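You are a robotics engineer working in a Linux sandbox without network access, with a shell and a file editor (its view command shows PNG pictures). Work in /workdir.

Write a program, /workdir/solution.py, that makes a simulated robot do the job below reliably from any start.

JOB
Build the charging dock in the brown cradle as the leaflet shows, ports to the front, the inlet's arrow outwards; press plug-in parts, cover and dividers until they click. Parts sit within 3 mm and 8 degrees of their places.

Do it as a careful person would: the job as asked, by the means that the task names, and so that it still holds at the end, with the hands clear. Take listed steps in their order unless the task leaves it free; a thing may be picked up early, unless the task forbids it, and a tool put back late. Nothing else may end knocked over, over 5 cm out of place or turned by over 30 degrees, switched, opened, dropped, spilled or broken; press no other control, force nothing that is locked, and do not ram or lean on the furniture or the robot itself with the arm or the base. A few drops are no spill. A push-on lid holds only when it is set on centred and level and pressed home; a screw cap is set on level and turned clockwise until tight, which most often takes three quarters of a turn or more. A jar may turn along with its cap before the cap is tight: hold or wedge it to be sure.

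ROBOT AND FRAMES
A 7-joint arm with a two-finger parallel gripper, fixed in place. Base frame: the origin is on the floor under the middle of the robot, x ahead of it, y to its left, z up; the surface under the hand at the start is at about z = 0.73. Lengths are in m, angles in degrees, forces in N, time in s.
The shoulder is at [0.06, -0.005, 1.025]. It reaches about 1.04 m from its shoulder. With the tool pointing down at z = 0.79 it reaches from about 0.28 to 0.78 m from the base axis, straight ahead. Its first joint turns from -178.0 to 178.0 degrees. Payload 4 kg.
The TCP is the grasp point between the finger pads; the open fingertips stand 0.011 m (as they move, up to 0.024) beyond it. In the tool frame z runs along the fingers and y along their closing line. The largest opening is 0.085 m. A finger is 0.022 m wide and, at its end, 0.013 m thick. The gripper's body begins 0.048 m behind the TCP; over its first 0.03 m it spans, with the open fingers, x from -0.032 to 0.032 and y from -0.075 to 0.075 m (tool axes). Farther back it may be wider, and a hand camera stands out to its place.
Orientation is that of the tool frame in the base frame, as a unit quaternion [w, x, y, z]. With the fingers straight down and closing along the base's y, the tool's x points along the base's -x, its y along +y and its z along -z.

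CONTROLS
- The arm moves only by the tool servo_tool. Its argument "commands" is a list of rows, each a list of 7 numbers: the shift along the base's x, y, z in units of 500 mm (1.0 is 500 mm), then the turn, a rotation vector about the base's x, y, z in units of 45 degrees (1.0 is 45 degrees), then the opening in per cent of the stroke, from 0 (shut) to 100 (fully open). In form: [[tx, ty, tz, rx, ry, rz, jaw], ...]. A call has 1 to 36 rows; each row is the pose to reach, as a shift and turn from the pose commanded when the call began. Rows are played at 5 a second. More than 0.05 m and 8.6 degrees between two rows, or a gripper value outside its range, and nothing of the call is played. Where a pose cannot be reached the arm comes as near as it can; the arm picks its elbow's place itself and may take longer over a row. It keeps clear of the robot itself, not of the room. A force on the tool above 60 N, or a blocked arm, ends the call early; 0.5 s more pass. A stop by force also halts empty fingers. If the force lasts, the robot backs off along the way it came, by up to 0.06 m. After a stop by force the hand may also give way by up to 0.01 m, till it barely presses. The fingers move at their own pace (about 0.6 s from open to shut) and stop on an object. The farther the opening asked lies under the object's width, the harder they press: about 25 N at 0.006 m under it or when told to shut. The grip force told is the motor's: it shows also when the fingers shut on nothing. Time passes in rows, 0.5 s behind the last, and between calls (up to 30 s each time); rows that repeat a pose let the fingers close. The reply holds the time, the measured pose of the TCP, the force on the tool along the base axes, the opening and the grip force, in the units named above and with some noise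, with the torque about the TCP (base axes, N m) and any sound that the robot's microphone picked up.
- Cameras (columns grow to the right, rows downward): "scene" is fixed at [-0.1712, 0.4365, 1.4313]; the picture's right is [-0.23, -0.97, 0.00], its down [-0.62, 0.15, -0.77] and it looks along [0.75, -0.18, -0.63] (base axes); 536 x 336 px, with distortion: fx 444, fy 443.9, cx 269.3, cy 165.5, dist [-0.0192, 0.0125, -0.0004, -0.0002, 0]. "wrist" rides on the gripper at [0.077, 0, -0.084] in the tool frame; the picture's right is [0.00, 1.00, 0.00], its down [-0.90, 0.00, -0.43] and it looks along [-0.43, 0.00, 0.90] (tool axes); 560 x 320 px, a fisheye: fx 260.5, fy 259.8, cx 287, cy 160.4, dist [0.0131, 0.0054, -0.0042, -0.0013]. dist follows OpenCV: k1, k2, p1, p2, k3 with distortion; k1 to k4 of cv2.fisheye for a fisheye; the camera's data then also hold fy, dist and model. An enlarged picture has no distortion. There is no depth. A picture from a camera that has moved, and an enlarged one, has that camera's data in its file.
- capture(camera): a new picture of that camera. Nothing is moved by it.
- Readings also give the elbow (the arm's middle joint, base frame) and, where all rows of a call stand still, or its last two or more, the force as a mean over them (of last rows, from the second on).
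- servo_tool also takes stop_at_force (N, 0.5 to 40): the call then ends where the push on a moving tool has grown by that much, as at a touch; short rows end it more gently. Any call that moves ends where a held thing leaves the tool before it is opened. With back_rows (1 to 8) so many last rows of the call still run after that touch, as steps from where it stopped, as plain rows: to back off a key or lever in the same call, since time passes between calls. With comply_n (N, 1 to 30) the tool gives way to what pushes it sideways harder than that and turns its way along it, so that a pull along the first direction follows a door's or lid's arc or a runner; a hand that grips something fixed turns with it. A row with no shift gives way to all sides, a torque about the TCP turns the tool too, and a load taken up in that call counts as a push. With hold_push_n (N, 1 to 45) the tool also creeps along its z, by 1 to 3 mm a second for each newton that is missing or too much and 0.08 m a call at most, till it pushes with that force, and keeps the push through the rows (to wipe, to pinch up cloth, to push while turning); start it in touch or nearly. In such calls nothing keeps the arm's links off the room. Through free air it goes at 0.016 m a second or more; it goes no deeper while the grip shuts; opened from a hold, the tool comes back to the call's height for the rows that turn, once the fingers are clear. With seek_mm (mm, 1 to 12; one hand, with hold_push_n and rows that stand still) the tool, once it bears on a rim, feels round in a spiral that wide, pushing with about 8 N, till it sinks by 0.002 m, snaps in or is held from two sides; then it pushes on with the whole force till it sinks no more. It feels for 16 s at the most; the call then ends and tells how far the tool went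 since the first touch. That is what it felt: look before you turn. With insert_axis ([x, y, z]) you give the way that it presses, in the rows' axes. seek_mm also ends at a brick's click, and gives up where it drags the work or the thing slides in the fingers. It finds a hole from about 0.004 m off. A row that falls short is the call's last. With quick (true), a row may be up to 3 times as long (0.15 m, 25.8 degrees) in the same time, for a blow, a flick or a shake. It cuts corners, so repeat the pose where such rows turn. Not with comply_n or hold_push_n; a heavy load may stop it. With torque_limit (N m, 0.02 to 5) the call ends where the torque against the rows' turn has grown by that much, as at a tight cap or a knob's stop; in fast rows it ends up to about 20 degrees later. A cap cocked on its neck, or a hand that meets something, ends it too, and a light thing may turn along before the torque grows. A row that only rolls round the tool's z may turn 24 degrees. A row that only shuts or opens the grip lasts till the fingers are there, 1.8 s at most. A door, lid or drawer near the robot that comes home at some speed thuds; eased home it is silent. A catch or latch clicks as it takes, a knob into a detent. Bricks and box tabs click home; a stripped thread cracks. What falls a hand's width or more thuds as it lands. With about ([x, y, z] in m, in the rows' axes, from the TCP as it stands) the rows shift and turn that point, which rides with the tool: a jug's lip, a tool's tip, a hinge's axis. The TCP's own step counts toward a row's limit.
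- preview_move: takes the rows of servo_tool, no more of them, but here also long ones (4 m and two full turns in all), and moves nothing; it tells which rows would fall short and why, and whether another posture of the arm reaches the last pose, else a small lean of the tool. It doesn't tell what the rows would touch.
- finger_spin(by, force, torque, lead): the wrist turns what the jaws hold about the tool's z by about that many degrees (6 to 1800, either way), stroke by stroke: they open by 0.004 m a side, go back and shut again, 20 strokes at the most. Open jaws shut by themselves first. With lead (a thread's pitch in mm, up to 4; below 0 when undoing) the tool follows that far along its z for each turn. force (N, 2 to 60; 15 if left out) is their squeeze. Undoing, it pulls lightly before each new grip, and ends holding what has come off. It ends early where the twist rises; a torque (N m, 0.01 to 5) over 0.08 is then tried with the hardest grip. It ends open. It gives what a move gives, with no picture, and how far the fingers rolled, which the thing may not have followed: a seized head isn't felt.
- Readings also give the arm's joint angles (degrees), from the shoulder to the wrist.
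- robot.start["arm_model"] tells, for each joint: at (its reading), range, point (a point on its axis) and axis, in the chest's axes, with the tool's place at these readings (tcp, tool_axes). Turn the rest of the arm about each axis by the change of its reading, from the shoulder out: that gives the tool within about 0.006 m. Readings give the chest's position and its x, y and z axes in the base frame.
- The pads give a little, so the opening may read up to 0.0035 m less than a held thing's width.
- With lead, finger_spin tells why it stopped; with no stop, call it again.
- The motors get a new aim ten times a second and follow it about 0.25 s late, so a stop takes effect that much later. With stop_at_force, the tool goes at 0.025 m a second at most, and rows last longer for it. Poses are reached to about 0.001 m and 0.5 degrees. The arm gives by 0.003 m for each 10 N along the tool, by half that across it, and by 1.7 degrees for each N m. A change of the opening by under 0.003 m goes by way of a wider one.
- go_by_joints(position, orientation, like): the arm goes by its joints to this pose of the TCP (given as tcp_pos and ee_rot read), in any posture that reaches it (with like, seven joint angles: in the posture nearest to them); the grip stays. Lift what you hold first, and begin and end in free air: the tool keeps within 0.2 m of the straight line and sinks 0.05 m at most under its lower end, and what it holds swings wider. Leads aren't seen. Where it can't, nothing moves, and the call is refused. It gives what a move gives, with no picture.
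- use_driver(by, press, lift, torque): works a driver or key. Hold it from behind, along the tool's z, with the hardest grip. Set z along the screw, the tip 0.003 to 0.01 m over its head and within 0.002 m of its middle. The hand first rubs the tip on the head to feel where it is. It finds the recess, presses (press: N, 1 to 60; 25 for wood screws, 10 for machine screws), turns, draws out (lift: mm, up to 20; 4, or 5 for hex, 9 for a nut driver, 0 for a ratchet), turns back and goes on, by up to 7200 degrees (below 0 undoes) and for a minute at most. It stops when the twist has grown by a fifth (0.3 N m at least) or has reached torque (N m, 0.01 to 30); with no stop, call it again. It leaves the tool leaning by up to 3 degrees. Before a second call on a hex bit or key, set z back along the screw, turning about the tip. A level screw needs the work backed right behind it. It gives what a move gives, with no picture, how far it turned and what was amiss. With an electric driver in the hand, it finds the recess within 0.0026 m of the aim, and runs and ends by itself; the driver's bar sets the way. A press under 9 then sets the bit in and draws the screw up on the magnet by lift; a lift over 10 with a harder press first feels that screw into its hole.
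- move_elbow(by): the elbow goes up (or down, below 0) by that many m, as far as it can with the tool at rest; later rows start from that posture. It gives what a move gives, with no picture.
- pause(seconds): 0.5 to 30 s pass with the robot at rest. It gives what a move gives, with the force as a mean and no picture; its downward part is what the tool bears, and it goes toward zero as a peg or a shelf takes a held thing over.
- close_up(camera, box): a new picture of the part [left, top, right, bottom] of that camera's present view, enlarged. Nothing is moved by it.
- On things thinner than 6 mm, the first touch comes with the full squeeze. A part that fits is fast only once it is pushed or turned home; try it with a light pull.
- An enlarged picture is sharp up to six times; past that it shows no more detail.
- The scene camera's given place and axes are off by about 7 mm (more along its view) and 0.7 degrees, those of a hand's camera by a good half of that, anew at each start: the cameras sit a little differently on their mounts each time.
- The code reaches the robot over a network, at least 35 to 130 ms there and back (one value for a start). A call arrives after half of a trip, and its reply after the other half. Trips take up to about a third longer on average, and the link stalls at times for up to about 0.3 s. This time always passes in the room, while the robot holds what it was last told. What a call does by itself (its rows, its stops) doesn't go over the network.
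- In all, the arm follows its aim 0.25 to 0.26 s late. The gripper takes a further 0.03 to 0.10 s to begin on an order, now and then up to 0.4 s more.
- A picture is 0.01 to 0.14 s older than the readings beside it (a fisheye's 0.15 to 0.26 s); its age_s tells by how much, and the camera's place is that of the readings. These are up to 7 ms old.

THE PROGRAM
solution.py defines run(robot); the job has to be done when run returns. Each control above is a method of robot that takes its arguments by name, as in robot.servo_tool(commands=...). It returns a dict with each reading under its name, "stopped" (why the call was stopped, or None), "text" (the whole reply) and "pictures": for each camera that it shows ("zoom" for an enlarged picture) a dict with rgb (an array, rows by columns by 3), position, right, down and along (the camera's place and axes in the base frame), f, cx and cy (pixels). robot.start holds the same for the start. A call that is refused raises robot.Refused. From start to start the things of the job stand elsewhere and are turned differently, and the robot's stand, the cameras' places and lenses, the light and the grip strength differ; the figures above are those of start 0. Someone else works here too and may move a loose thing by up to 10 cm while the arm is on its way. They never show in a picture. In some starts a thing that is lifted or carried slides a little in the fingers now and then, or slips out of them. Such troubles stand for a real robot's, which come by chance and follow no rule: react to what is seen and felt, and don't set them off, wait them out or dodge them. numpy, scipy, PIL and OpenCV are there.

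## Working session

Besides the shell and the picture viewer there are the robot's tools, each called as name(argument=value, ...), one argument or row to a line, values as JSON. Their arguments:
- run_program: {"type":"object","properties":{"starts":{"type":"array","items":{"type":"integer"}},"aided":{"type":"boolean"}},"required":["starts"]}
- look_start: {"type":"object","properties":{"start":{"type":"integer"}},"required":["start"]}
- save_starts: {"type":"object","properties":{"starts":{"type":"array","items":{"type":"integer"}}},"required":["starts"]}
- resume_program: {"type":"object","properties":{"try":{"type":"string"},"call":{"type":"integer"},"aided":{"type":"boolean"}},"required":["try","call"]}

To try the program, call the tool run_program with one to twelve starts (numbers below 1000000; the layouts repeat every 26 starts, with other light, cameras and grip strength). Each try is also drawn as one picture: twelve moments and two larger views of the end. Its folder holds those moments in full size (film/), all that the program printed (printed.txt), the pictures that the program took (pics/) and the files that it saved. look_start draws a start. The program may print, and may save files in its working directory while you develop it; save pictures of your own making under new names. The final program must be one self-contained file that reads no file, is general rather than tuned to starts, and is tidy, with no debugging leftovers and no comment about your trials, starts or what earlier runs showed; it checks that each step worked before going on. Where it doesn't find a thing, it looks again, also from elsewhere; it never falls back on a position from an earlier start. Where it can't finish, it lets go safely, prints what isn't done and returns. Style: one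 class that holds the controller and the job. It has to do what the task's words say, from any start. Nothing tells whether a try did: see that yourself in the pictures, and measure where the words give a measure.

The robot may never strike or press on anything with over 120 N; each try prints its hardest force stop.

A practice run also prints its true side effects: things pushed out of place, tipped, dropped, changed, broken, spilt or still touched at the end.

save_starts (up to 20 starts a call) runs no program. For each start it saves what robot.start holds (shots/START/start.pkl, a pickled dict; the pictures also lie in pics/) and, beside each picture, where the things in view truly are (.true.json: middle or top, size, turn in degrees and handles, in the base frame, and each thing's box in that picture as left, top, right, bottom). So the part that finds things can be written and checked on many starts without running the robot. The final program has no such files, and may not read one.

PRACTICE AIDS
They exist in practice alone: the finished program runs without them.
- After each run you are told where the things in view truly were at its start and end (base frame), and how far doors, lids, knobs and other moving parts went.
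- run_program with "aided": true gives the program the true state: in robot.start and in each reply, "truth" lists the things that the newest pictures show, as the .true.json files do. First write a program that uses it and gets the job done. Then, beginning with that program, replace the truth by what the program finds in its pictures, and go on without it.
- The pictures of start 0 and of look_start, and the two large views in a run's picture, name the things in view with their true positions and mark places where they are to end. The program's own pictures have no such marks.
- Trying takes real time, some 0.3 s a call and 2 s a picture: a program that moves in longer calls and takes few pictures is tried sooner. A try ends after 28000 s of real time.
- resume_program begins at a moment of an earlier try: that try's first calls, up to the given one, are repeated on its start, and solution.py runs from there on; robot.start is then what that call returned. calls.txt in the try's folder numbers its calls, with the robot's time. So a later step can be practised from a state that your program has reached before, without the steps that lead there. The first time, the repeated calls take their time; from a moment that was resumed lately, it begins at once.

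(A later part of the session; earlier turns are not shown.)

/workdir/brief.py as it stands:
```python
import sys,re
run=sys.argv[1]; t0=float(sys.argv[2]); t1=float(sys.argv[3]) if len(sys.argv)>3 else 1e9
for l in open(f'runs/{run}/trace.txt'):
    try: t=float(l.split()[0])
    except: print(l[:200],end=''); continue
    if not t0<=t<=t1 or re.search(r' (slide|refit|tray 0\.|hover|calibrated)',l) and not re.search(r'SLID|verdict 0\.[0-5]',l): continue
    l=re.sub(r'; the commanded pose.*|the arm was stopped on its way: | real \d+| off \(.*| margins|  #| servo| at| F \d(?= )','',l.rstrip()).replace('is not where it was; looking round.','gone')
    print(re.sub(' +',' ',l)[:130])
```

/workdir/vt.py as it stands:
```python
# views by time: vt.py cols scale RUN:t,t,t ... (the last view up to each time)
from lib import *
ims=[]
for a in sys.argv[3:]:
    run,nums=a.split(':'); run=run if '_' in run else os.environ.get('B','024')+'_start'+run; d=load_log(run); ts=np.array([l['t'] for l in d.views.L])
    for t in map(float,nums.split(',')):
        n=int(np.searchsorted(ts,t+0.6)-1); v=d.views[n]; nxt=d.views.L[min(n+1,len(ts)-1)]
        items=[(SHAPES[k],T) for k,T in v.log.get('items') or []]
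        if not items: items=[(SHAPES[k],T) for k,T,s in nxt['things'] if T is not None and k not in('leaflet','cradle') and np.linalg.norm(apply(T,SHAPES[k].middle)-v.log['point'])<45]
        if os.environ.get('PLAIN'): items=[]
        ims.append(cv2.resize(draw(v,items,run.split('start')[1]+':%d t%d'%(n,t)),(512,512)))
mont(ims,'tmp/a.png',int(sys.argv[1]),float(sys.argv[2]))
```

```bash
cd /workdir; grep -c CRASH runs/030_*/trace.txt; tail -qn1 runs/030_*/trace.txt; grep -h -c "slipped" runs/030_*/trace.txt | xargs; python3 brief.py 030_start31 150 | head -150
```

```text
runs/030_start20/trace.txt:0
runs/030_start21/trace.txt:0
runs/030_start22/trace.txt:0
runs/030_start23/trace.txt:0
runs/030_start24/trace.txt:0
runs/030_start25/trace.txt:0
runs/030_start28/trace.txt:0
runs/030_start29/trace.txt:0
runs/030_start31/trace.txt:0
runs/030_start53/trace.txt:0
1488 end real 2534 cpu 339 MB 259
1434 end real 2287 cpu 242 MB 259
3589 end real 4956 cpu 784 MB 268
1429 end real 2529 cpu 353 MB 278
4020 end real 6928 cpu 2420 MB 335
2815 end real 4593 cpu 1641 MB 251
3056 end real 5266 cpu 720 MB 259
1768 end real 2972 cpu 409 MB 236
1352 end real 2565 cpu 431 MB 278
3300 end real 4373 cpu 751 MB 271
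0 0 2 0 3 0 1 1 0 0
 181 inspect blue 0.86 lead 0.28
 181 plan blue > None cost 12.6 w 18.0 [6. 6.] tilts 0 0
 202 gripped blue width 17.9 for 18.0
 210 97 stop3 [ 0.6 0.3 21.8] w 17.9 touch
 212 put blue (-0.6 21.8 0.3 | 0.1 0.2 0.1)
 227 inspect case 0.86 lead 0.11
 227 plan case > cradle cost 2.8 w 53.4 [6. 6.] tilts 0 0
 248 gripped case width 53.6 for 53.4
 257 123 stop4 [ 0.1 0.5 -0.5] w 53.6 touch
 260 put case (-0.2 0.5 -0.5 | 0.2 -0.2 -0.0)
 265 after case (-0.6 0.4 -0.0 | -0.0 0.0 0.0) 0.66 0.80 lead 0.09 view 32
 265 === step 1 board call 128
 274 inspect board 0.87 lead 0.87
 274 plan board > case cost 4.3 w 20.5 [6. 6.] tilts 0 0
 289 gripped board width 20.1 for 20.5
 299 151 stop4 [ 0.2 -0.3 -0.1] w 20.1 touch
 302 put board (0.4 0.1 -0.1 | 0.3 -0.2 -0.2)
 307 after board (0.4 0.3 0.0 | 0.0 -0.0 -0.1) 0.67 0.80 lead 0.80 view 37
 307 === step 2 fan call 156
 318 inspect fan 0.90 lead 0.00
 318 plan fan > case cost 1.9 w 10.0 [6. 6.] tilts 1 0
 339 gripped fan width 10.5 for 10.0
 348 179 stop4 [-0.4 -0.4 0.9] w 10.5 touch
 352 put fan (0.1 0.8 0.9 | 0.3 -0.1 -0.2)
 356 after fan (-0.3 0.3 0.0 | 0.0 0.0 0.0) 0.68 0.57 lead 0.00 view 42
 356 === step 3 wall call 184
 368 inspect wall 0.95 lead -0.00
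 368 plan wall > case cost 1.5 w 3.0 [6. 6.] tilts 0 0
 390 gripped wall width 2.5 for 3.0
 400 208 stop4 [-0.8 0.3 -0.1] w 2.5 touch
 404 put wall (-0.6 -0.1 -0.1 | 0.3 -0.2 0.2)
 409 after wall (-0.4 -0.6 -0.0 | -0.0 0.0 0.2) 0.80 0.91 lead -0.00 view 47
 409 === step 4 inlet call 213
 418 inspect inlet 0.80 lead 0.24
 418 plan inlet > case cost 2.6 w 24.0 [6. 6.] tilts 1 0
 436 gripped inlet width 24.1 for 24.0
 450 237 stop4 [ 0.3 -0.1 0.9] w 24.1 touch
 453 put inlet (0.2 0.2 0.9 | 0.1 0.0 -0.2)
 458 after inlet (0.5 0.3 0.0 | 0.0 0.0 -0.1) 0.80 0.70 lead 0.26 view 52
 458 === step 5 sink call 242
 472 inspect sink 0.91 lead -0.00
 472 plan sink > board cost 2.2 w 14.0 [6. 6.] tilts 0 0
 489 gripped sink width 13.9 for 14.0
 502 267 stop4 [ 0.6 -0.2 0.7] w 13.9 touch snap
 506 put sink (-0.6 -0.2 0.7 | 0.1 0.2 -0.2)
 510 after sink (-0.4 0.1 0.0 | 0.0 -0.0 -0.0) 0.59 0.74 lead 0.00 view 57
 510 === step 6 sink call 272
 543 inspect sink 0.41
 543 !! The sink gone
 575 found sink 0.45 [ 462. -123. 43.] [-0.93 -0.36 -0.03]
 644 found sink 0.77 [-253. 57. 14.] [-0.03 0.04 1. ]
 687 inspect sink 0.42
 687 !! Trouble: the sink was not found
 687 === step 6 sink call 338
 718 found sink 0.46 [ 363. -155. 10.] [ 0.99 -0.06 -0.14]
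 785 found cover 0.89 [ 176. -188. 18.] [-0. 0. 1.]
 785 found sink 0.51 [-48. 20. 25.] [1. 0.04 0.02]
 815 inspect sink 0.70 lead -0.00
 815 plan sink > None rough cost 21.6 w 24.2 [1.7 6. ] tilts 10 10
 840 gripped sink width 15.2 for 24.2
 849 406 stop3 [-0. 0.8 4.3] w 13.9 touch
 851 put sink (0.1 0.7 4.2 | -0.5 0.1 -0.2)
 864 inspect sink 0.87 lead 0.00
 864 plan sink > board cost 1.9 w 14.0 [6. 6.] tilts 1 0
 886 gripped sink width 14.1 for 14.0
 893 431 stop4 [ 0.3 0.1 28.2] w 14.1 touch
 898 436 stop4 [-0.2 0.1 28. ] w 14.1 touch
 904 441 stop4 [-0.1 -0.1 28.1] w 14.1 touch
 908 !! Trouble: the sink would not go into the board
 908 === step 6 sink call 442
 912 446 stop3 [-0.1 0.7 17.7] w 14.1 touch
 914 put sink (0.6 -0.4 17.7 | -0.0 0.0 0.2)
 924 inspect sink 0.78 lead 0.00
 924 plan sink > board cost 2.2 w 14.0 [6. 6.] tilts 19 0
 944 gripped sink width 14.1 for 14.0
 953 471 stop4 [ 0.6 -0. 27.6] w 14.1 touch
 958 476 stop4 [ 0.8 -0.1 27.6] w 14.1 touch
 963 481 stop4 [ 0.3 -0.1 26.8] w 14.1 touch
 967 !! Trouble: the sink would not go into the board
 967 === step 6 sink call 482
 972 486 stop3 [ 0.8 0.8 12.8] w 14.1 touch
 974 put sink (0.1 1.1 12.8 | -0.0 -0.3 0.2)
 984 inspect sink 0.78 lead 0.00
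 984 plan sink > board cost 2.0 w 14.0 [6. 6.] tilts 7 0
1011 gripped sink width 14.9 for 14.0
1020 512 stop4 [-0.8 0.2 23.7] w 14.0 touch
1026 517 stop4 [ 0.4 0.7 22.4] w 14.0 touch
1031 522 stop4 [ 1. 0.1 22.2] w 14.0 touch
1035 !! Trouble: the sink would not go into the board
1035 === step 6 sink call 523
1040 527 stop3 [0.3 0.8 9.8] w 14.0 touch
1042 put sink (-0.2 0.7 9.8 | -0.1 -0.1 -0.0)
1056 inspect sink 0.75 lead 0.00
1056 plan sink > board cost 2.2 w 14.0 [6. 6.] tilts 19 0
1074 gripped sink width 13.8 for 14.0
1084 552 stop4 [ 0.3 -0.1 27. ] w 13.8 touch
1089 557 stop4 [ 0.2 0.1 26.9] w 13.8 touch
1094 562 stop4 [ 1.2 0.6 25.9] w 13.8 touch
1098 !! Trouble: the sink would not go into the board
1098 === step 6 sink call 563
1102 567 stop3 [ 0.9 0.6 12.9] w 13.8 touch
1105 put sink (-0.3 -1.1 12.9 | -0.0 0.1 -0.0)
1117 inspect sink 0.78 lead 0.00
1117 plan sink > board cost 2.4 w 18.0 [6. 6.] tilts 10 0
1132 gripped sink width 18.3 for 18.0
1140 592 stop4 [ 0.6 1.5 27.7] w 18.3 touch
1145 597 stop4 [ 0.4 0.7 24.6] w 18.2 touch
1151 602 stop4 [ 0.7 0.3 24.4] w 18.2 touch
1155 !! Trouble: the sink would not go into the board
1155 === step 6 sink call 603
1162 608 stop3 [0.5 0.1 7.4] w 18.2 touch
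1163 put sink (0.4 0.5 7.4 | 0.0 -0.3 0.0)
1173 inspect sink 0.75 lead 0.00
1173 plan sink > board cost 2.6 w 14.0 [6. 6.] tilts 20 0
1190 gripped sink width 13.9 for 14.0
1198 633 stop4 [ 0.2 0.2 21.9] w 13.9 touch
1204 638 stop4 [ 0.3 0.2 21.7] w 13.9 touch
1209 643 stop4 [ 0.7 0.5 21.4] w 13.9 touch
1213 !! Trouble: the sink would not go into the board
1213 === step 6 sink call 644
1220 649 stop3 [ 0.8 -0.6 -0.7] w 13.9 touch
1222 put sink (1.0 0.1 -0.7 | 0.0 0.0 -0.1)
1235 inspect sink 0.85 lead 0.00
1235 plan sink > board cost 2.3 w 18.0 [6. 6.] tilts 0 0
1252 gripped sink width 18.2 for 18.0
1262 674 stop4 [ 0.7 0.2 27.4] w 18.2 touch
1267 679 stop4 [-0.4 -0.6 26.7] w 18.2 touch
1272 684 stop4 [ 0.2 0.3 26.1] w 18.2 touch
1276 !! Trouble: the sink would not go into the board
1276 === step 6 sink call 685
1283 690 stop3 [-0.5 -0.3 4.3] w 18.2 touch
1284 put sink (0.1 0.5 4.3 | -0.1 0.0 0.2)
1295 inspect sink 0.85 lead -0.00
1295 plan sink > board cost 2.4 w 14.0 [6. 6.] tilts 0 0
1316 gripped sink width 13.9 for 14.0
1324 716 stop4 [ 0.2 0.3 27. ] w 13.9 touch
1330 721 stop4 [ 0.1 0.4 23.8] w 13.9 touch
1335 726 stop4 [ 0.1 0. 21.1] w 13.9 touch
1339 !! Trouble: the sink would not go into the board
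1344 731 stop3 [-1. -0.2 9.1] w 13.9 touch
1346 put sink (-0.7 -0.9 9.2 | -0.0 0.1 0.3)
1352 !! Not fitted: sink, fuse, blue, orange, blue, blue, orange, cover, divider, divider, divider, divider
1352 end cpu 431 MB 278
```

```bash
cd /workdir; sed -n 1,45p runs/030_start31/trace.txt | cut -c1-130; B=030 python3 vt.py 4 0.75 31:210,526,535,543,665,687,806,815
```

```text
  55 calibrated (-0.5 1.4 -1.6 | -0.1 -0.1 0.2) 0.74
  55 calibrated (-0.5 1.4 -1.6 | -0.1 -0.1 0.2) 0.74
  55 tray 0.85 (0.0 -0.1 0.2 | 0.0 0.0 0.0)
  55 found cover 0.59 [  75. -220.  -27.] [-0.07  0.98  0.19]
  55 found case 0.83 [-237.    0.    8.] [-0.  0.  1.]
  55 found board 0.85 [242. -57.   9.] [-0.  0.  1.]
  55 found blue 0.79 [ -34. -204.    8.] [ 0.02  1.   -0.02]
  55 found blue 0.72 [  30. -196.    8.] [-0.01  1.   -0.02]
  55 found blue 0.71 [-79. -18.  16.] [0.01 1.   0.04]
  55 found orange 0.88 [176.  29.  13.] [0.   0.03 1.  ]
  55 found orange 0.85 [-115. -209.   13.] [-0.01  0.02  1.  ]
  55 found fuse 0.71 [-226. -219.   12.] [0. 0. 1.]
  55 found inlet 0.78 [-210.  -54.   13.] [-0.  0.  1.]
  55 found fan 0.87 [ 143. -102.   15.] [-0.01  0.01  1.  ]
  55 found sink 0.76 [-254.   57.   14.] [-0.02 -0.03  1.  ]
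  55 found sink 0.51 [370. -84.   9.] [ 1.   -0.02 -0.07]
  55 found wall 0.92 [-204. -101.   21.] [-0.01 -0.    1.  ]
  55 found divider 0.84 [ -64. -101.   35.] [-0.03 -0.    1.  ]
  55 found divider 0.84 [  31. -101.   35.] [-0.01  0.01  1.  ]
  55 found divider 0.82 [ -17. -101.   35.] [-0.02  0.    1.  ]
  55 found divider 0.78 [-110. -101.   35.] [0.   0.01 1.  ]
 139 tray 0.94 (-0.2 -0.0 -0.1 | -0.0 -0.1 0.0)
 139 found cover 0.71 [-107. -160.  -15.] [ 0.01  0.99 -0.13]
 139 found sink 0.80 [-164. -218.   14.] [-0.  0.  1.]
 139 === step 0 case call 76 real 805
 181 inspect blue 0.86 lead 0.28
 181 plan blue > None  cost 12.6 w 18.0 margins [6. 6.] tilts 0 0
 196 hover blue verdict 0.81 change (0.1 0.4 0.2 | -0.7 -0.6 0.2) view 27
 202 gripped blue width 17.9 for 18.0 off (-0.5 -0.5 1.0 | 0.2 -0.1 0.1)
 210   #97 servo stop3 at [ 0.6  0.3 21.8] F 1 w 17.9 touch 
 212 put blue (-0.6 21.8 0.3 | 0.1 0.2 0.1)
 227 inspect case 0.86 lead 0.11
 227 plan case > cradle  cost 2.8 w 53.4 margins [6. 6.] tilts 0 0
 242 hover case verdict 0.80 change (-0.0 0.2 -0.1 | 0.2 -0.2 0.0) view 30
 248 gripped case width 53.6 for 53.4 off (-0.4 0.2 -0.3 | -0.3 -0.2 0.1)
 254 refit cradle (0.2 0.2 0.0 | -0.0 0.0 -0.0) 0.76
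 254 slide None view 31
 257   #123 servo stop4 at [ 0.1  0.5 -0.5] F 1 w 53.6 touch 
 260 put case (-0.2 0.5 -0.5 | 0.2 -0.2 -0.0)
 265 after case (-0.6 0.4 -0.0 | -0.0 0.0 0.0) 0.66 0.80 lead 0.09 view 32
 265 === step 1 board call 128 real 936
 274 inspect board 0.87 lead 0.87
 274 plan board > case  cost 4.3 w 20.5 margins [6. 6.] tilts 0 0
 283 hover board verdict 0.84 change (0.0 0.3 0.1 | -0.3 -0.0 0.0) view 35
 289 gripped board width 20.1 for 20.5 off (0.0 0.6 0.5 | -0.3 -0.1 0.1)
```

View /workdir/tmp/a.png

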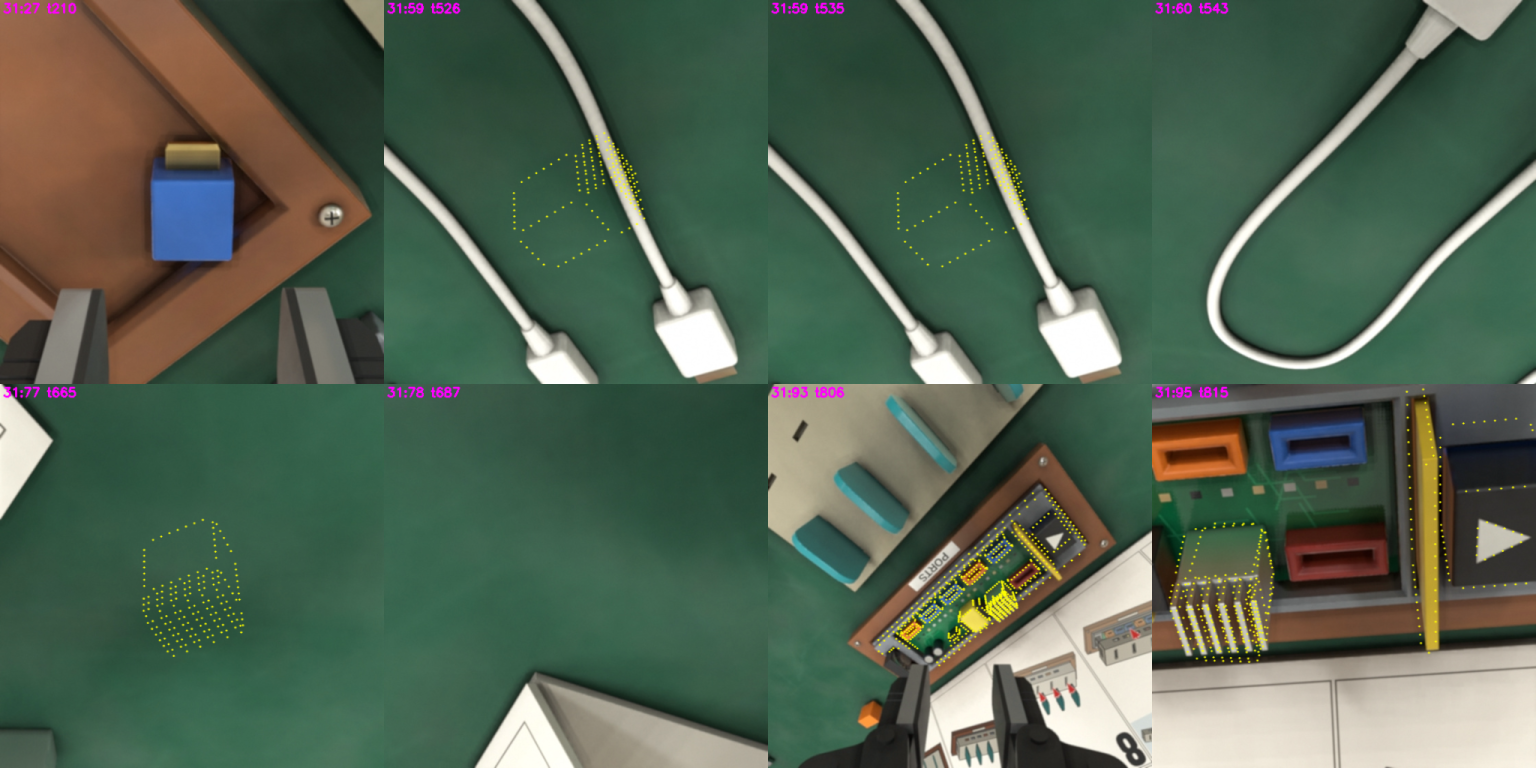

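```bash
cd /workdir; echo ---25; python3 brief.py 030_start25 0 | grep -v -E "found (div|wall|blue|ora|fuse|inl|fan|sink)" | head -90
```

```text
---25
 64 found cover 0.93 [153. -66. 18.] [0. 0. 1.]
 64 found case 0.89 [-244. -1. 8.] [0. 0. 1.]
 64 found board 0.85 [284. 61. 9.] [0. 0. 1.]
 64 === step 0 case call 40
 104 inspect fan 0.91 lead -0.00
 104 plan fan > None cost 6.4 w 10.0 [6. 6.] tilts 0 0
 123 gripped fan width 10.6 for 10.0
 133 62 stop3 [-0.3 0.8 -0.4] w 10.6 touch
 135 put fan (-0.8 0.4 -0.3 | 0.1 0.2 -0.1)
 148 inspect case 0.82 lead 0.10
 148 plan case > cradle cost 2.7 w 53.4 [6. 6.] tilts 0 0
 162 gripped case width 53.6 for 53.4
 171 87 stop4 [ 0. 0.3 -0.6] w 53.6 touch
 174 put case (-0.1 0.1 -0.6 | -0.2 -0.2 -0.0)
 179 after case (-0.1 0.2 -0.0 | 0.0 -0.1 0.1) 0.80 0.81 lead 0.12 view 20
 179 === step 1 board call 92
 200 inspect board 0.90 lead 0.82
 200 plan board > case cost 10.9 w 20.5 [6. 6.] tilts 45 45
 214 hover board verdict 0.00 change (-0.0 -0.7 0.0 | 0.2 -0.9 -0.3) view 23
 214 !! Trouble: the board has moved
 214 === step 1 board call 105
 235 inspect board 0.87 lead 0.87
 285 inspect cover 0.93 lead 0.11
 285 plan cover > None cost 6.4 w 58.0 [6. 6.] tilts 0 0
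 302 gripped cover width 57.9 for 58.0
 314 138 stop3 [ 0.4 -0.8 0.4] w 57.9 touch
 316 put cover (0.9 -0.2 0.4 | 0.1 -0.1 0.2)
 337 inspect board 0.89 lead 0.87
 337 rake board [862. 84. 763.] [881. 89. 763.] [ 0.4 -0.08 -0.91]
 398 inspect board 0.89 lead 0.89
 398 rake board [862. 84. 763.] [881. 89. 763.] [ 0.4 -0.08 -0.91]
 452 inspect board 0.90 lead 0.90
 452 rake board [862. 84. 763.] [881. 89. 763.] [ 0.4 -0.08 -0.91]
 505 inspect board 0.90 lead 0.90
 505 rake board [862. 84. 764.] [881. 89. 764.] [ 0.4 -0.08 -0.91]
 559 inspect board 0.90 lead 0.90
 559 rake board [862. 84. 763.] [881. 89. 763.] [ 0.4 -0.08 -0.91]
 604 !! Trouble: the board could not be brought to its place
 604 === step 1 board call 220
 614 inspect board 0.90 lead 0.90
 614 rake board [859. 86. 762.] [879. 91. 762.] [ 0.48 0.1 -0.87]
 669 inspect board 0.89 lead 0.89
 669 rake board [862. 84. 763.] [881. 89. 763.] [ 0.4 -0.08 -0.91]
 723 inspect board 0.89 lead 0.89
 723 rake board [862. 84. 763.] [881. 89. 763.] [ 0.4 -0.08 -0.91]
 777 inspect board 0.90 lead 0.90
 777 rake board [859. 86. 762.] [879. 91. 762.] [ 0.48 0.1 -0.87]
 832 inspect board 0.89 lead 0.89
 832 rake board [862. 84. 763.] [882. 89. 763.] [ 0.4 -0.08 -0.91]
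 885 inspect board 0.90 lead 0.90
 885 rake board [859. 86. 762.] [879. 91. 762.] [ 0.48 0.1 -0.87]
 933 !! Trouble: the board could not be brought to its place
 933 === step 1 board call 311
 943 inspect board 0.90 lead 0.90
 943 rake board [862. 84. 763.] [881. 89. 763.] [ 0.4 -0.08 -0.91]
 996 inspect board 0.89 lead 0.89
 996 rake board [862. 84. 763.] [882. 90. 763.] [ 0.4 -0.08 -0.91]
1046 inspect board 0.90 lead 0.90
1046 rake board [862. 84. 763.] [881. 89. 763.] [ 0.4 -0.08 -0.91]
1098 inspect board 0.90 lead 0.90
1098 rake board [862. 84. 763.] [881. 89. 763.] [ 0.4 -0.08 -0.91]
1149 inspect board 0.90 lead 0.90
1149 rake board [862. 84. 764.] [881. 89. 764.] [ 0.4 -0.08 -0.91]
1202 inspect board 0.89 lead 0.89
1202 rake board [858. 87. 761.] [877. 92. 761.] [ 0.51 0. -0.86]
1252 !! Trouble: the board could not be brought to its place
1252 === step 1 board call 402
1267 inspect board 0.90 lead 0.88
1267 rake board [862. 84. 763.] [881. 89. 763.] [ 0.4 -0.08 -0.91]
1326 inspect board 0.90 lead 0.90
1326 rake board [862. 84. 763.] [881. 89. 763.] [ 0.4 -0.08 -0.91]
1376 inspect board 0.90 lead 0.90
1376 rake board [862. 84. 763.] [881. 89. 763.] [ 0.4 -0.08 -0.91]
1428 inspect board 0.89 lead 0.89
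1428 rake board [862. 84. 763.] [881. 89. 763.] [ 0.4 -0.08 -0.91]
1479 inspect board 0.90 lead 0.90
1479 rake board [859. 86. 762.] [879. 92. 762.] [ 0.48 0.1 -0.87]
1529 inspect board 0.89 lead 0.89
1529 rake board [862. 84. 764.] [881. 89. 764.] [ 0.4 -0.08 -0.91]
1572 !! Trouble: the board could not be brought to its place
1572 === step 1 board call 496
1582 inspect board 0.89 lead 0.89
1582 rake board [862. 84. 763.] [881. 89. 763.] [ 0.4 -0.08 -0.91]
1634 inspect board 0.90 lead 0.90
1634 rake board [862. 84. 763.] [881. 89. 763.] [ 0.4 -0.08 -0.91]
1687 inspect board 0.89 lead 0.89
1687 rake board [862. 84. 763.] [881. 89. 763.] [ 0.4 -0.08 -0.91]
1740 inspect board 0.90 lead 0.90
1740 rake board [862. 84. 763.] [881. 89. 763.] [ 0.4 -0.08 -0.91]
1792 inspect board 0.88 lead 0.88
```

```bash
cd /workdir; echo ---53; grep -n "=== step 10" runs/030_start53/trace.txt | head -1; python3 brief.py 030_start53 0 | awk '/=== step 10/{f=1} f' | head -75
```

```text
---53
145: 840 === step 10 blue call 447 real 1667
 840 === step 10 blue call 447
 853 inspect blue 0.93 lead 0.20
 853 plan blue > board cost 4.9 w 14.0 [6. 3.] tilts 21 15
 882 gripped blue width 13.9 for 14.0
 902 473 stop4 [ 0.4 -0.3 4.2] w 13.9 touch
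 904 474 stop10 [ 0.9 -0.2 1.1] w 13.9 touch snap
 907 put blue (-0.4 0.7 1.1 | -0.2 -0.1 0.2)
 912 after blue (-0.6 0.7 -0.0 | 0.0 -0.0 0.0) 0.77 0.81 lead 0.00 view 86
 912 === step 11 blue call 479
 924 inspect blue 0.87 lead 0.18
 924 rake blue [938. -66. 765.] [867. 5. 765.] [ 0.56 -0.64 -0.53]
 983 inspect blue 0.27
 983 !! The blue gone
1020 found blue 0.88 [-273. 137. 8.] [-0.03 1. 0.02]
1030 inspect blue 0.87 lead 0.20
1030 rake blue [938. -42. 759.] [867. 28. 759.] [ 0.52 -0.48 -0.71]
1053 524 stop4 False w 0.1 touch
1072 inspect blue 0.86 lead 0.20
1072 rake blue [938. -42. 758.] [868. 28. 758.] [ 0.52 -0.48 -0.71]
1096 538 stop4 False w 0.0 touch
1116 inspect blue 0.87 lead 0.20
1116 rake blue [938. -43. 758.] [868. 28. 758.] [ 0.52 -0.48 -0.71]
1139 552 stop4 False w 0.2 touch
1158 inspect blue 0.86 lead 0.20
1158 rake blue [938. -43. 758.] [868. 28. 758.] [ 0.52 -0.48 -0.71]
1183 566 stop4 False w 0.2 touch
1203 inspect blue 0.86 lead 0.20
1203 rake blue [939. -43. 758.] [868. 28. 758.] [ 0.52 -0.48 -0.71]
1226 580 stop4 False w 0.0 touch
1233 !! Trouble: the blue could not be brought to its place
1233 === step 11 blue call 583
1246 inspect blue 0.87 lead 0.20
1246 rake blue [938. -43. 758.] [867. 28. 758.] [ 0.52 -0.48 -0.71]
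1268 595 stop4 False w 0.0 touch
1288 inspect blue 0.87 lead 0.20
1288 rake blue [939. -43. 758.] [868. 28. 758.] [ 0.52 -0.48 -0.71]
1312 609 stop4 False w 0.0 touch
1331 inspect blue 0.86 lead 0.20
1331 rake blue [939. -43. 758.] [868. 28. 758.] [ 0.52 -0.48 -0.71]
1354 623 stop4 False w 0.2 touch
1373 inspect blue 0.87 lead 0.20
1373 rake blue [938. -42. 759.] [867. 28. 759.] [ 0.52 -0.48 -0.71]
1396 637 stop4 False w 0.0 touch
1415 inspect blue 0.86 lead 0.20
1415 rake blue [939. -43. 758.] [868. 28. 758.] [ 0.52 -0.48 -0.71]
1439 651 stop4 False w 0.0 touch
1458 inspect blue 0.86 lead 0.20
1458 rake blue [938. -43. 758.] [868. 28. 758.] [ 0.52 -0.48 -0.71]
1482 665 stop4 False w 0.0 touch
1490 !! Trouble: the blue could not be brought to its place
1490 === step 11 blue call 668
1503 inspect blue 0.87 lead 0.20
1503 rake blue [938. -43. 758.] [868. 28. 758.] [ 0.52 -0.48 -0.71]
1526 680 stop4 False w 0.0 touch
1545 inspect blue 0.86 lead 0.20
1545 rake blue [938. -42. 758.] [867. 28. 758.] [ 0.52 -0.48 -0.71]
1568 694 stop4 False w 0.0 touch
1587 inspect blue 0.86 lead 0.20
1587 rake blue [938. -42. 758.] [868. 28. 758.] [ 0.52 -0.48 -0.71]
1610 708 stop4 False w 0.2 touch
1629 inspect blue 0.87 lead 0.20
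1629 rake blue [938. -43. 758.] [868. 28. 758.] [ 0.52 -0.48 -0.71]
1653 722 stop4 False w 0.0 touch
1672 inspect blue 0.87 lead 0.20
1672 rake blue [938. -42. 758.] [868. 28. 758.] [ 0.52 -0.48 -0.71]
1695 736 stop4 False w 0.0 touch
1715 inspect blue 0.86 lead 0.20
1715 rake blue [939. -43. 758.] [868. 28. 758.] [ 0.52 -0.48 -0.71]
1739 750 stop4 False w 0.1 touch
1746 !! Trouble: the blue could not be brought to its place
1746 === step 11 blue call 753
1759 inspect blue 0.87 lead 0.20
1759 rake blue [938. -42. 759.] [867. 28. 759.] [ 0.52 -0.48 -0.71]
1782 765 stop4 False w 0.0 touch
1801 inspect blue 0.87 lead 0.20
```

```bash
cd /workdir; echo ---24; python3 brief.py 030_start24 0 | awk '/=== step 11/{f=1} f' | grep -v -E "inspect .* lead|put |gripped" | head -110
```

```text
---24
1152 === step 11 blue call 566
1162 plan blue > tray cost 20.9 w 18.0 [1.7 6. ] tilts 15 75
1202 586 go_by False w 0.0 thud
1207 587 go_by False w 0.0 the held thing left the tool
1209 !! Trouble: the held thing left the tool
1209 === step 11 blue call 588
1210 !! The blue has slipped out.
1230 found blue 0.25 [-414. -122. 15.] [-0.04 0.26 -0.96]
1290 found blue 0.69 [-48. -17. 32.] [-0.99 0.15 0.01]
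1375 plan blue > None cost 36.0 w 2.4 [1.7 6. ] tilts 2 0
1414 hover blue verdict 0.00 change (0.1 -0.3 0.0 | -0.0 -0.0 0.4) view 119
1414 !! Trouble: the blue has moved
1414 === step 11 blue call 661
1450 plan blue > None cost 34.9 w 2.4 [1.7 6. ] tilts 1 0
1485 hover blue verdict 0.00 change (-0.0 0.4 -0.0 | 0.0 -0.0 0.6) view 124
1485 !! Trouble: the blue has moved
1485 === step 11 blue call 680
1562 plan divider > tray cost 6.4 w 5.0 [6. 6.] tilts 2 0
1588 714 stop3 [ 0.4 0.2 -0.3] w 5.2 touch
1671 plan divider > tray cost 6.4 w 5.0 [6. 6.] tilts 0 0
1696 755 stop3 [0.3 0.6 6.1] w 4.7 touch
1700 758 stop3 [1.5 0.4 5.9] w 4.7 touch
1704 761 stop3 [ 0.3 -0.9 6.3] w 4.7 touch
1709 764 stop3 [ 0.9 -0.1 6. ] w 4.7 touch
1713 767 stop3 [-1.6 -0.4 0.6] w 4.7 touch
1808 plan divider > tray cost 6.4 w 5.0 [6. 6.] tilts 1 0
1830 807 stop3 [ 0.9 -0.7 5.1] w 4.4 touch
1834 810 stop3 [ 0.6 0.4 -0.7] w 4.4 touch
1921 plan divider > tray cost 6.4 w 5.0 [6. 6.] tilts 0 0
1946 849 stop3 [ 0.3 0.1 -0.1] w 5.1 touch
2034 plan divider > tray cost 6.4 w 5.0 [6. 6.] tilts 0 0
2060 890 stop3 [ 0.5 0.6 -1. ] w 5.0 touch
2146 plan divider > tray cost 6.4 w 5.0 [6. 6.] tilts 0 0
2172 929 stop3 [ 0.8 0.3 -0.4] w 4.5 touch
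2178 !! Trouble: the blue could not be brought to its place
2178 === step 11 blue call 932
2258 plan divider > tray cost 6.4 w 5.0 [6. 6.] tilts 0 0
2280 968 stop3 [ 0.2 -0.2 -0.1] w 5.2 touch
2364 plan divider > tray cost 6.4 w 5.0 [6. 6.] tilts 0 0
2390 1007 stop3 [ 0.4 -0.2 -0.3] w 5.1 touch
2481 plan divider > tray cost 6.4 w 5.0 [6. 6.] tilts 1 0
2502 1047 stop3 [-0.5 -0. 0.2] w 5.1 touch
2603 plan divider > tray cost 6.4 w 5.0 [6. 6.] tilts 1 0
2618 !! Trouble: the fingers met something the divider
2618 === step 11 blue call 1081
2705 plan divider > tray cost 6.4 w 5.0 [6. 6.] tilts 1 0
2727 1119 stop3 [0.6 0.4 4.9] w 4.9 touch
2730 1122 stop3 [ 0.1 0.4 -0.1] w 4.9 touch
2772 plan blue > None cost 36.6 w 2.4 [1.7 6. ] tilts 3 0
2808 hover blue verdict 0.30 change (-0.2 -0.1 -0.1 | 0.4 0.4 0.7) view 215
2808 !! Trouble: the blue has moved
2808 === step 11 blue call 1143
2848 inspect blue 0.48
2848 !! The blue gone
2882 found blue 0.49 [ 31. -13. 27.] [ 0.11 -0.98 -0.17]
2921 inspect blue 0.35
2921 !! The blue gone
2987 found blue 0.60 [-42. -18. 37.] [ 0.92 -0.39 0.02]
3078 plan divider > tray cost 6.4 w 5.0 [6. 6.] tilts 0 0
3104 1250 stop3 [-0.3 -0. -0.4] w 5.2 touch
3200 plan divider > tray cost 6.4 w 5.0 [6. 6.] tilts 0 0
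3222 1290 stop3 [-0.1 0.3 -0. ] w 4.7 touch
3312 plan divider > tray cost 6.4 w 5.0 [6. 6.] tilts 0 0
3336 1329 stop3 [-0. -0.2 18.2] w 5.1 touch
3340 1332 stop3 [ 0.4 -0.1 18. ] w 5.1 touch
3344 1335 stop3 [-0.7 -0.3 18.1] w 5.1 touch
3348 1338 stop3 [ 1.1 0.9 17.9] w 5.1 touch
3353 1341 stop3 [ 0.1 -1. 18. ] w 5.1 touch
3357 1344 stop3 [ 0.8 1.2 18.2] w 5.1 touch
3362 1347 stop3 [-1.7 -1.4 17.9] w 5.1 touch
3366 1350 stop3 [ 0.6 -0.6 18.1] w 5.1 touch
3370 1353 stop3 [-0.2 1.8 22.4] w 5.1 touch
3374 1356 stop3 [ 2.7 0.7 22.3] w 5.1 touch
3380 1361 stop3 [ 0.5 -0.6 17.9] w 5.1 touch
3384 1364 stop3 [ 0. 0.6 17.9] w 5.1 touch
3388 1367 stop3 [-0.6 -0.5 18.1] w 5.1 touch
3392 1370 stop3 [ 2. 1. 18.3] w 5.1 touch
3397 1373 stop3 [-1. -2.1 18. ] w 5.1 touch
3401 1376 stop3 [ 2. 1.6 18.2] w 5.1 touch
3405 1379 stop3 [-1.4 -2.2 18. ] w 5.1 touch
3410 1382 stop3 [ 0.2 -0.6 17.9] w 5.1 touch
3414 1385 stop3 [-1.7 0.2 22.3] w 5.1 touch
3418 1388 stop3 [-0.8 -1.6 18. ] w 5.1 touch
3466 plan blue > None cost 35.0 w 2.4 [1.7 6. ] tilts 1 0
3499 hover blue verdict 0.30 change (0.2 -0.0 -0.1 | -0.2 -0.3 0.7) view 267
3499 !! Trouble: the blue has moved
3499 === step 11 blue call 1409
3523 inspect blue 0.44
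3523 !! The blue gone
3554 found blue 0.51 [-43. -16. 39.] [ 0.01 -0.39 -0.92]
3638 plan divider > tray cost 6.4 w 5.0 [6. 6.] tilts 0 0
3662 1466 stop3 [ 1. 0.1 22.2] w 0.0 touch
3663 !! The divider has slipped out.
3663 1467 [ 0.6 -1. 24. ] w 0.0 the held thing left the tool
3666 !! Trouble: the divider is no longer in the hand
3666 === step 11 blue call 1468
3682 found blue 0.43 [ 30. -13. 30.] [ 0.16 -0.98 0.14]
3682 found divider 0.90 [ -15. -102. 35.] [0. 0.01 1. ]
3721 found blue 0.69 [-44. -15. 31.] [-0.03 0.01 1. ]
3815 plan divider > tray cost 6.5 w 5.0 [6. 6.] tilts 1 0
3837 1530 stop3 [-0.1 -0.2 0.8] w 4.8 touch
3900 plan divider > tray cost 6.5 w 5.0 [6. 6.] tilts 0 0
3923 1563 stop3 [ 0.2 -0.1 0.1] w 5.1 touch
3973 plan blue > None cost 37.7 w 12.0 [1.7 6. ] tilts 2 0
4008 hover blue verdict 0.50 change (-0.2 -0.1 0.1 | 2.0 -0.5 0.4) view 308
4018 !! Trouble: the fingers did not close well on the blue
4020 !! Not fitted: blue, orange, cover, divider, divider, divider, divider
4020 end cpu 2420 MB 335
```

```bash
cd /workdir; echo ---28; python3 brief.py 030_start28 0 | awk '/=== step 8/{f=1} f' | grep -v -E "inspect .* lead|put |stop3 |stop4 .*touch$" | head -150
```

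```text
---28
 910 === step 8 blue call 433
 926 plan blue > board cost 4.6 w 14.0 [6. 3.] tilts 4 0
 945 gripped blue width 14.1 for 14.0
 945 450 stop12 False w 0.0 the force on the tool passed its limit 60 N (the readings are from
 945 !! The blue has slipped out.
 945 451 False w 0.0 the held thing left the tool
 946 !! Trouble: the blue is no longer in the hand
 946 === step 8 blue call 451
 965 found blue 0.47 [-173. -159. 21.] [0.02 0.01 1. ]
 965 found divider 0.72 [ -66. -105. 35.] [0.02 0.08 1. ]
 965 found divider 0.70 [ -19. -105. 35.] [ 0.01 -0.06 1. ]
 965 found divider 0.62 [-113. -108. 35.] [0.02 0.03 1. ]
 965 462 go_by False w 0.0 thud, thud
1054 found blue 0.52 [-157. -241. 18.] [0.58 0.81 0.06]
1054 found orange 0.46 [-20. -12. 28.] [-0.16 -0.94 -0.31]
1054 found divider 0.45 [ -28. -133. 27.] [-0.02 -0.12 0.99]
1054 found divider 0.41 [ 19. -119. 29.] [ 0.03 -0.16 0.99]
1054 found divider 0.34 [-117. -171. 30.] [-0.09 0.04 1. ]
1054 found divider 0.23 [ -74. -137. 32.] [-0.18 -0.98 0. ]
1109 plan blue > tray cost 15.4 w 18.0 [3. 6.] tilts 14 75
1128 gripped blue width 17.7 for 18.0
1173 refused [14.3 53.8 0. 50. -1.7 61.5 6.3] [ 4. 55. -0. 51. -21. 62. -116.] [764. 146. 891.]
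1215 !! Trouble: the tray was not where it had been
1215 === step 8 blue call 565
1266 plan blue > board cost 4.4 w 14.0 [6. 3.] tilts 1 0
1279 gripped blue width 14.2 for 14.0
1297 611 stop10 [ 0.9 0.2 -1.2] w 14.2 snap
1306 after blue (0.0 0.1 -0.0 | -0.0 -0.0 0.8) 0.84 0.66 lead -0.00 view 128
1306 === step 9 orange call 617
1321 plan orange > board cost 3.8 w 14.0 [6. 1.7] tilts 1 0
1339 gripped orange width 14.2 for 14.0
1355 642 stop10 [1. 0.6 1.8] w 14.2 touch snap
1362 after orange (0.8 1.4 0.0 | -0.0 0.0 0.1) 0.84 0.79 lead -0.00 view 133
1362 === step 10 blue call 647
1377 plan blue > board cost 3.6 w 14.0 [6. 6.] tilts 5 0
1390 661 False w 0.0 the held thing left the tool
1393 gripped blue width 0.0 for 14.0
1396 !! Trouble: the fingers did not close well on the blue
1396 === step 10 blue call 665
1406 plan blue > tray cost 14.9 w 18.0 [6. 6.] tilts 15 75
1435 gripped blue width 18.1 for 18.0
1681 refused [ 8.5 61.8 0.7 32.7 -12.1 76.7 53.9] [ 25. 51. -0. 59. 19. 55. 126.] [736. 223. 891.]
1705 refused [ 62.3 65.7 -3. 28.2 9.1 107.6 16.9] [ 40. 59. -0. 43. -23. 75. -95.] [510. 535. 891.]
1720 !! Trouble: the tray was not where it had been
1720 === step 10 blue call 878
1754 plan blue > board cost 3.0 w 14.0 [6. 6.] tilts 1 0
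1768 gripped blue width 14.1 for 14.0
1786 914 stop10 [0.8 0.2 0.4] w 14.1 touch snap
1793 after blue (0.6 1.2 -0.0 | 0.0 -0.0 0.3) 0.75 0.62 lead 0.00 view 160
1793 === step 11 blue call 919
1808 plan blue > tray cost 14.1 w 18.0 [6. 6.] tilts 48 30
1820 932 stop5 False w 29.8 touch
1825 !! Trouble: the fingers met something the blue
1825 === step 11 blue call 935
1838 plan blue > tray cost 14.1 w 18.0 [6. 6.] tilts 32 45
1856 949 stop5 False w 29.8 touch
1862 !! Trouble: the fingers met something the blue
1862 === step 11 blue call 952
1875 plan blue > tray cost 14.3 w 18.0 [6. 6.] tilts 18 60
1892 gripped blue width 17.9 for 18.0
2003 plan blue > tray cost 15.4 w 18.0 [6. 6.] tilts 3 75
2020 gripped blue width 18.0 for 18.0
2062 plan blue > board cost 4.5 w 14.0 [6. 1.7] tilts 1 0
2076 gripped blue width 14.3 for 14.0
2094 1084 stop10 [0.4 0.5 2.1] w 14.3 touch snap
2101 after blue (0.6 0.7 0.0 | -0.0 0.0 0.3) 0.83 0.62 lead 0.00 view 179
2101 === step 12 orange call 1089
2121 found orange 0.15 [ 1. -291. 17.] [ 0.12 -0.23 0.97]
2121 found divider 0.84 [ -53. -145. 34.] [-0.27 0. 0.96]
2121 found divider 0.76 [-128. -217. 34.] [0.25 0.02 0.97]
2121 found divider 0.75 [ -26. -119. 34.] [0.23 0. 0.97]
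2121 found divider 0.71 [-106. -197. 23.] [-0.95 -0.01 0.32]
2201 found orange 0.43 [ 55. -12. 24.] [ 0.04 -1. -0.04]
2201 !! Trouble: the orange was not found
2201 === step 12 orange call 1135
2239 found orange 0.14 [-64. -37. 19.] [ 0.6 -0.78 0.16]
2304 found orange 0.45 [350. 60. 64.] [ 0.47 0.79 -0.4 ]
2304 !! Trouble: the orange was not found
2304 === step 12 orange call 1181
2397 found orange 0.40 [ 55. -12. 21.] [ 0.09 -0.99 -0.1 ]
2397 !! Trouble: the orange was not found
2397 === step 12 orange call 1227
2427 found orange 0.14 [-61. -36. 21.] [ 0.67 -0.74 0.02]
2490 found orange 0.46 [339. 60. 72.] [0.85 0.33 0.42]
2490 !! Trouble: the orange was not found
2490 === step 12 orange call 1273
2528 found orange 0.14 [-115. -32. 19.] [0.46 0.11 0.88]
2583 found orange 0.47 [ 50. -16. 36.] [ 0.29 -0.18 -0.94]
2583 !! Trouble: the orange was not found
2583 === step 12 orange call 1319
2618 found orange 0.19 [-13. -84. 68.] [ 0.37 -0.82 -0.44]
2679 found orange 0.42 [ 55. -13. 18.] [ 0.13 -0.99 -0.1 ]
2679 !! Trouble: the orange was not found
2679 === step 12 orange call 1366
2712 found orange 0.15 [-80. -55. 17.] [ 0.44 -0.68 -0.59]
2767 found orange 0.50 [359. 48. 64.] [-0.52 0.56 0.64]
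2809 inspect orange 0.44
2809 !! Trouble: the orange was not found
2809 === step 12 orange call 1423
2844 found orange 0.15 [-103. -37. 11.] [-0. -0.98 0.19]
2902 found orange 0.44 [364. 66. 16.] [0.13 0.34 0.93]
2902 !! Trouble: the orange was not found
2902 === step 12 orange call 1469
2932 found orange 0.38 [-76. -15. 86.] [-0.95 -0.29 -0.11]
2985 found orange 0.60 [371. 48. 21.] [-0.32 -0.83 -0.46]
3042 !! Trouble: the orange was not found
3056 !! Not fitted: orange, cover, divider, divider, divider, divider
3056 end cpu 720 MB 259
```

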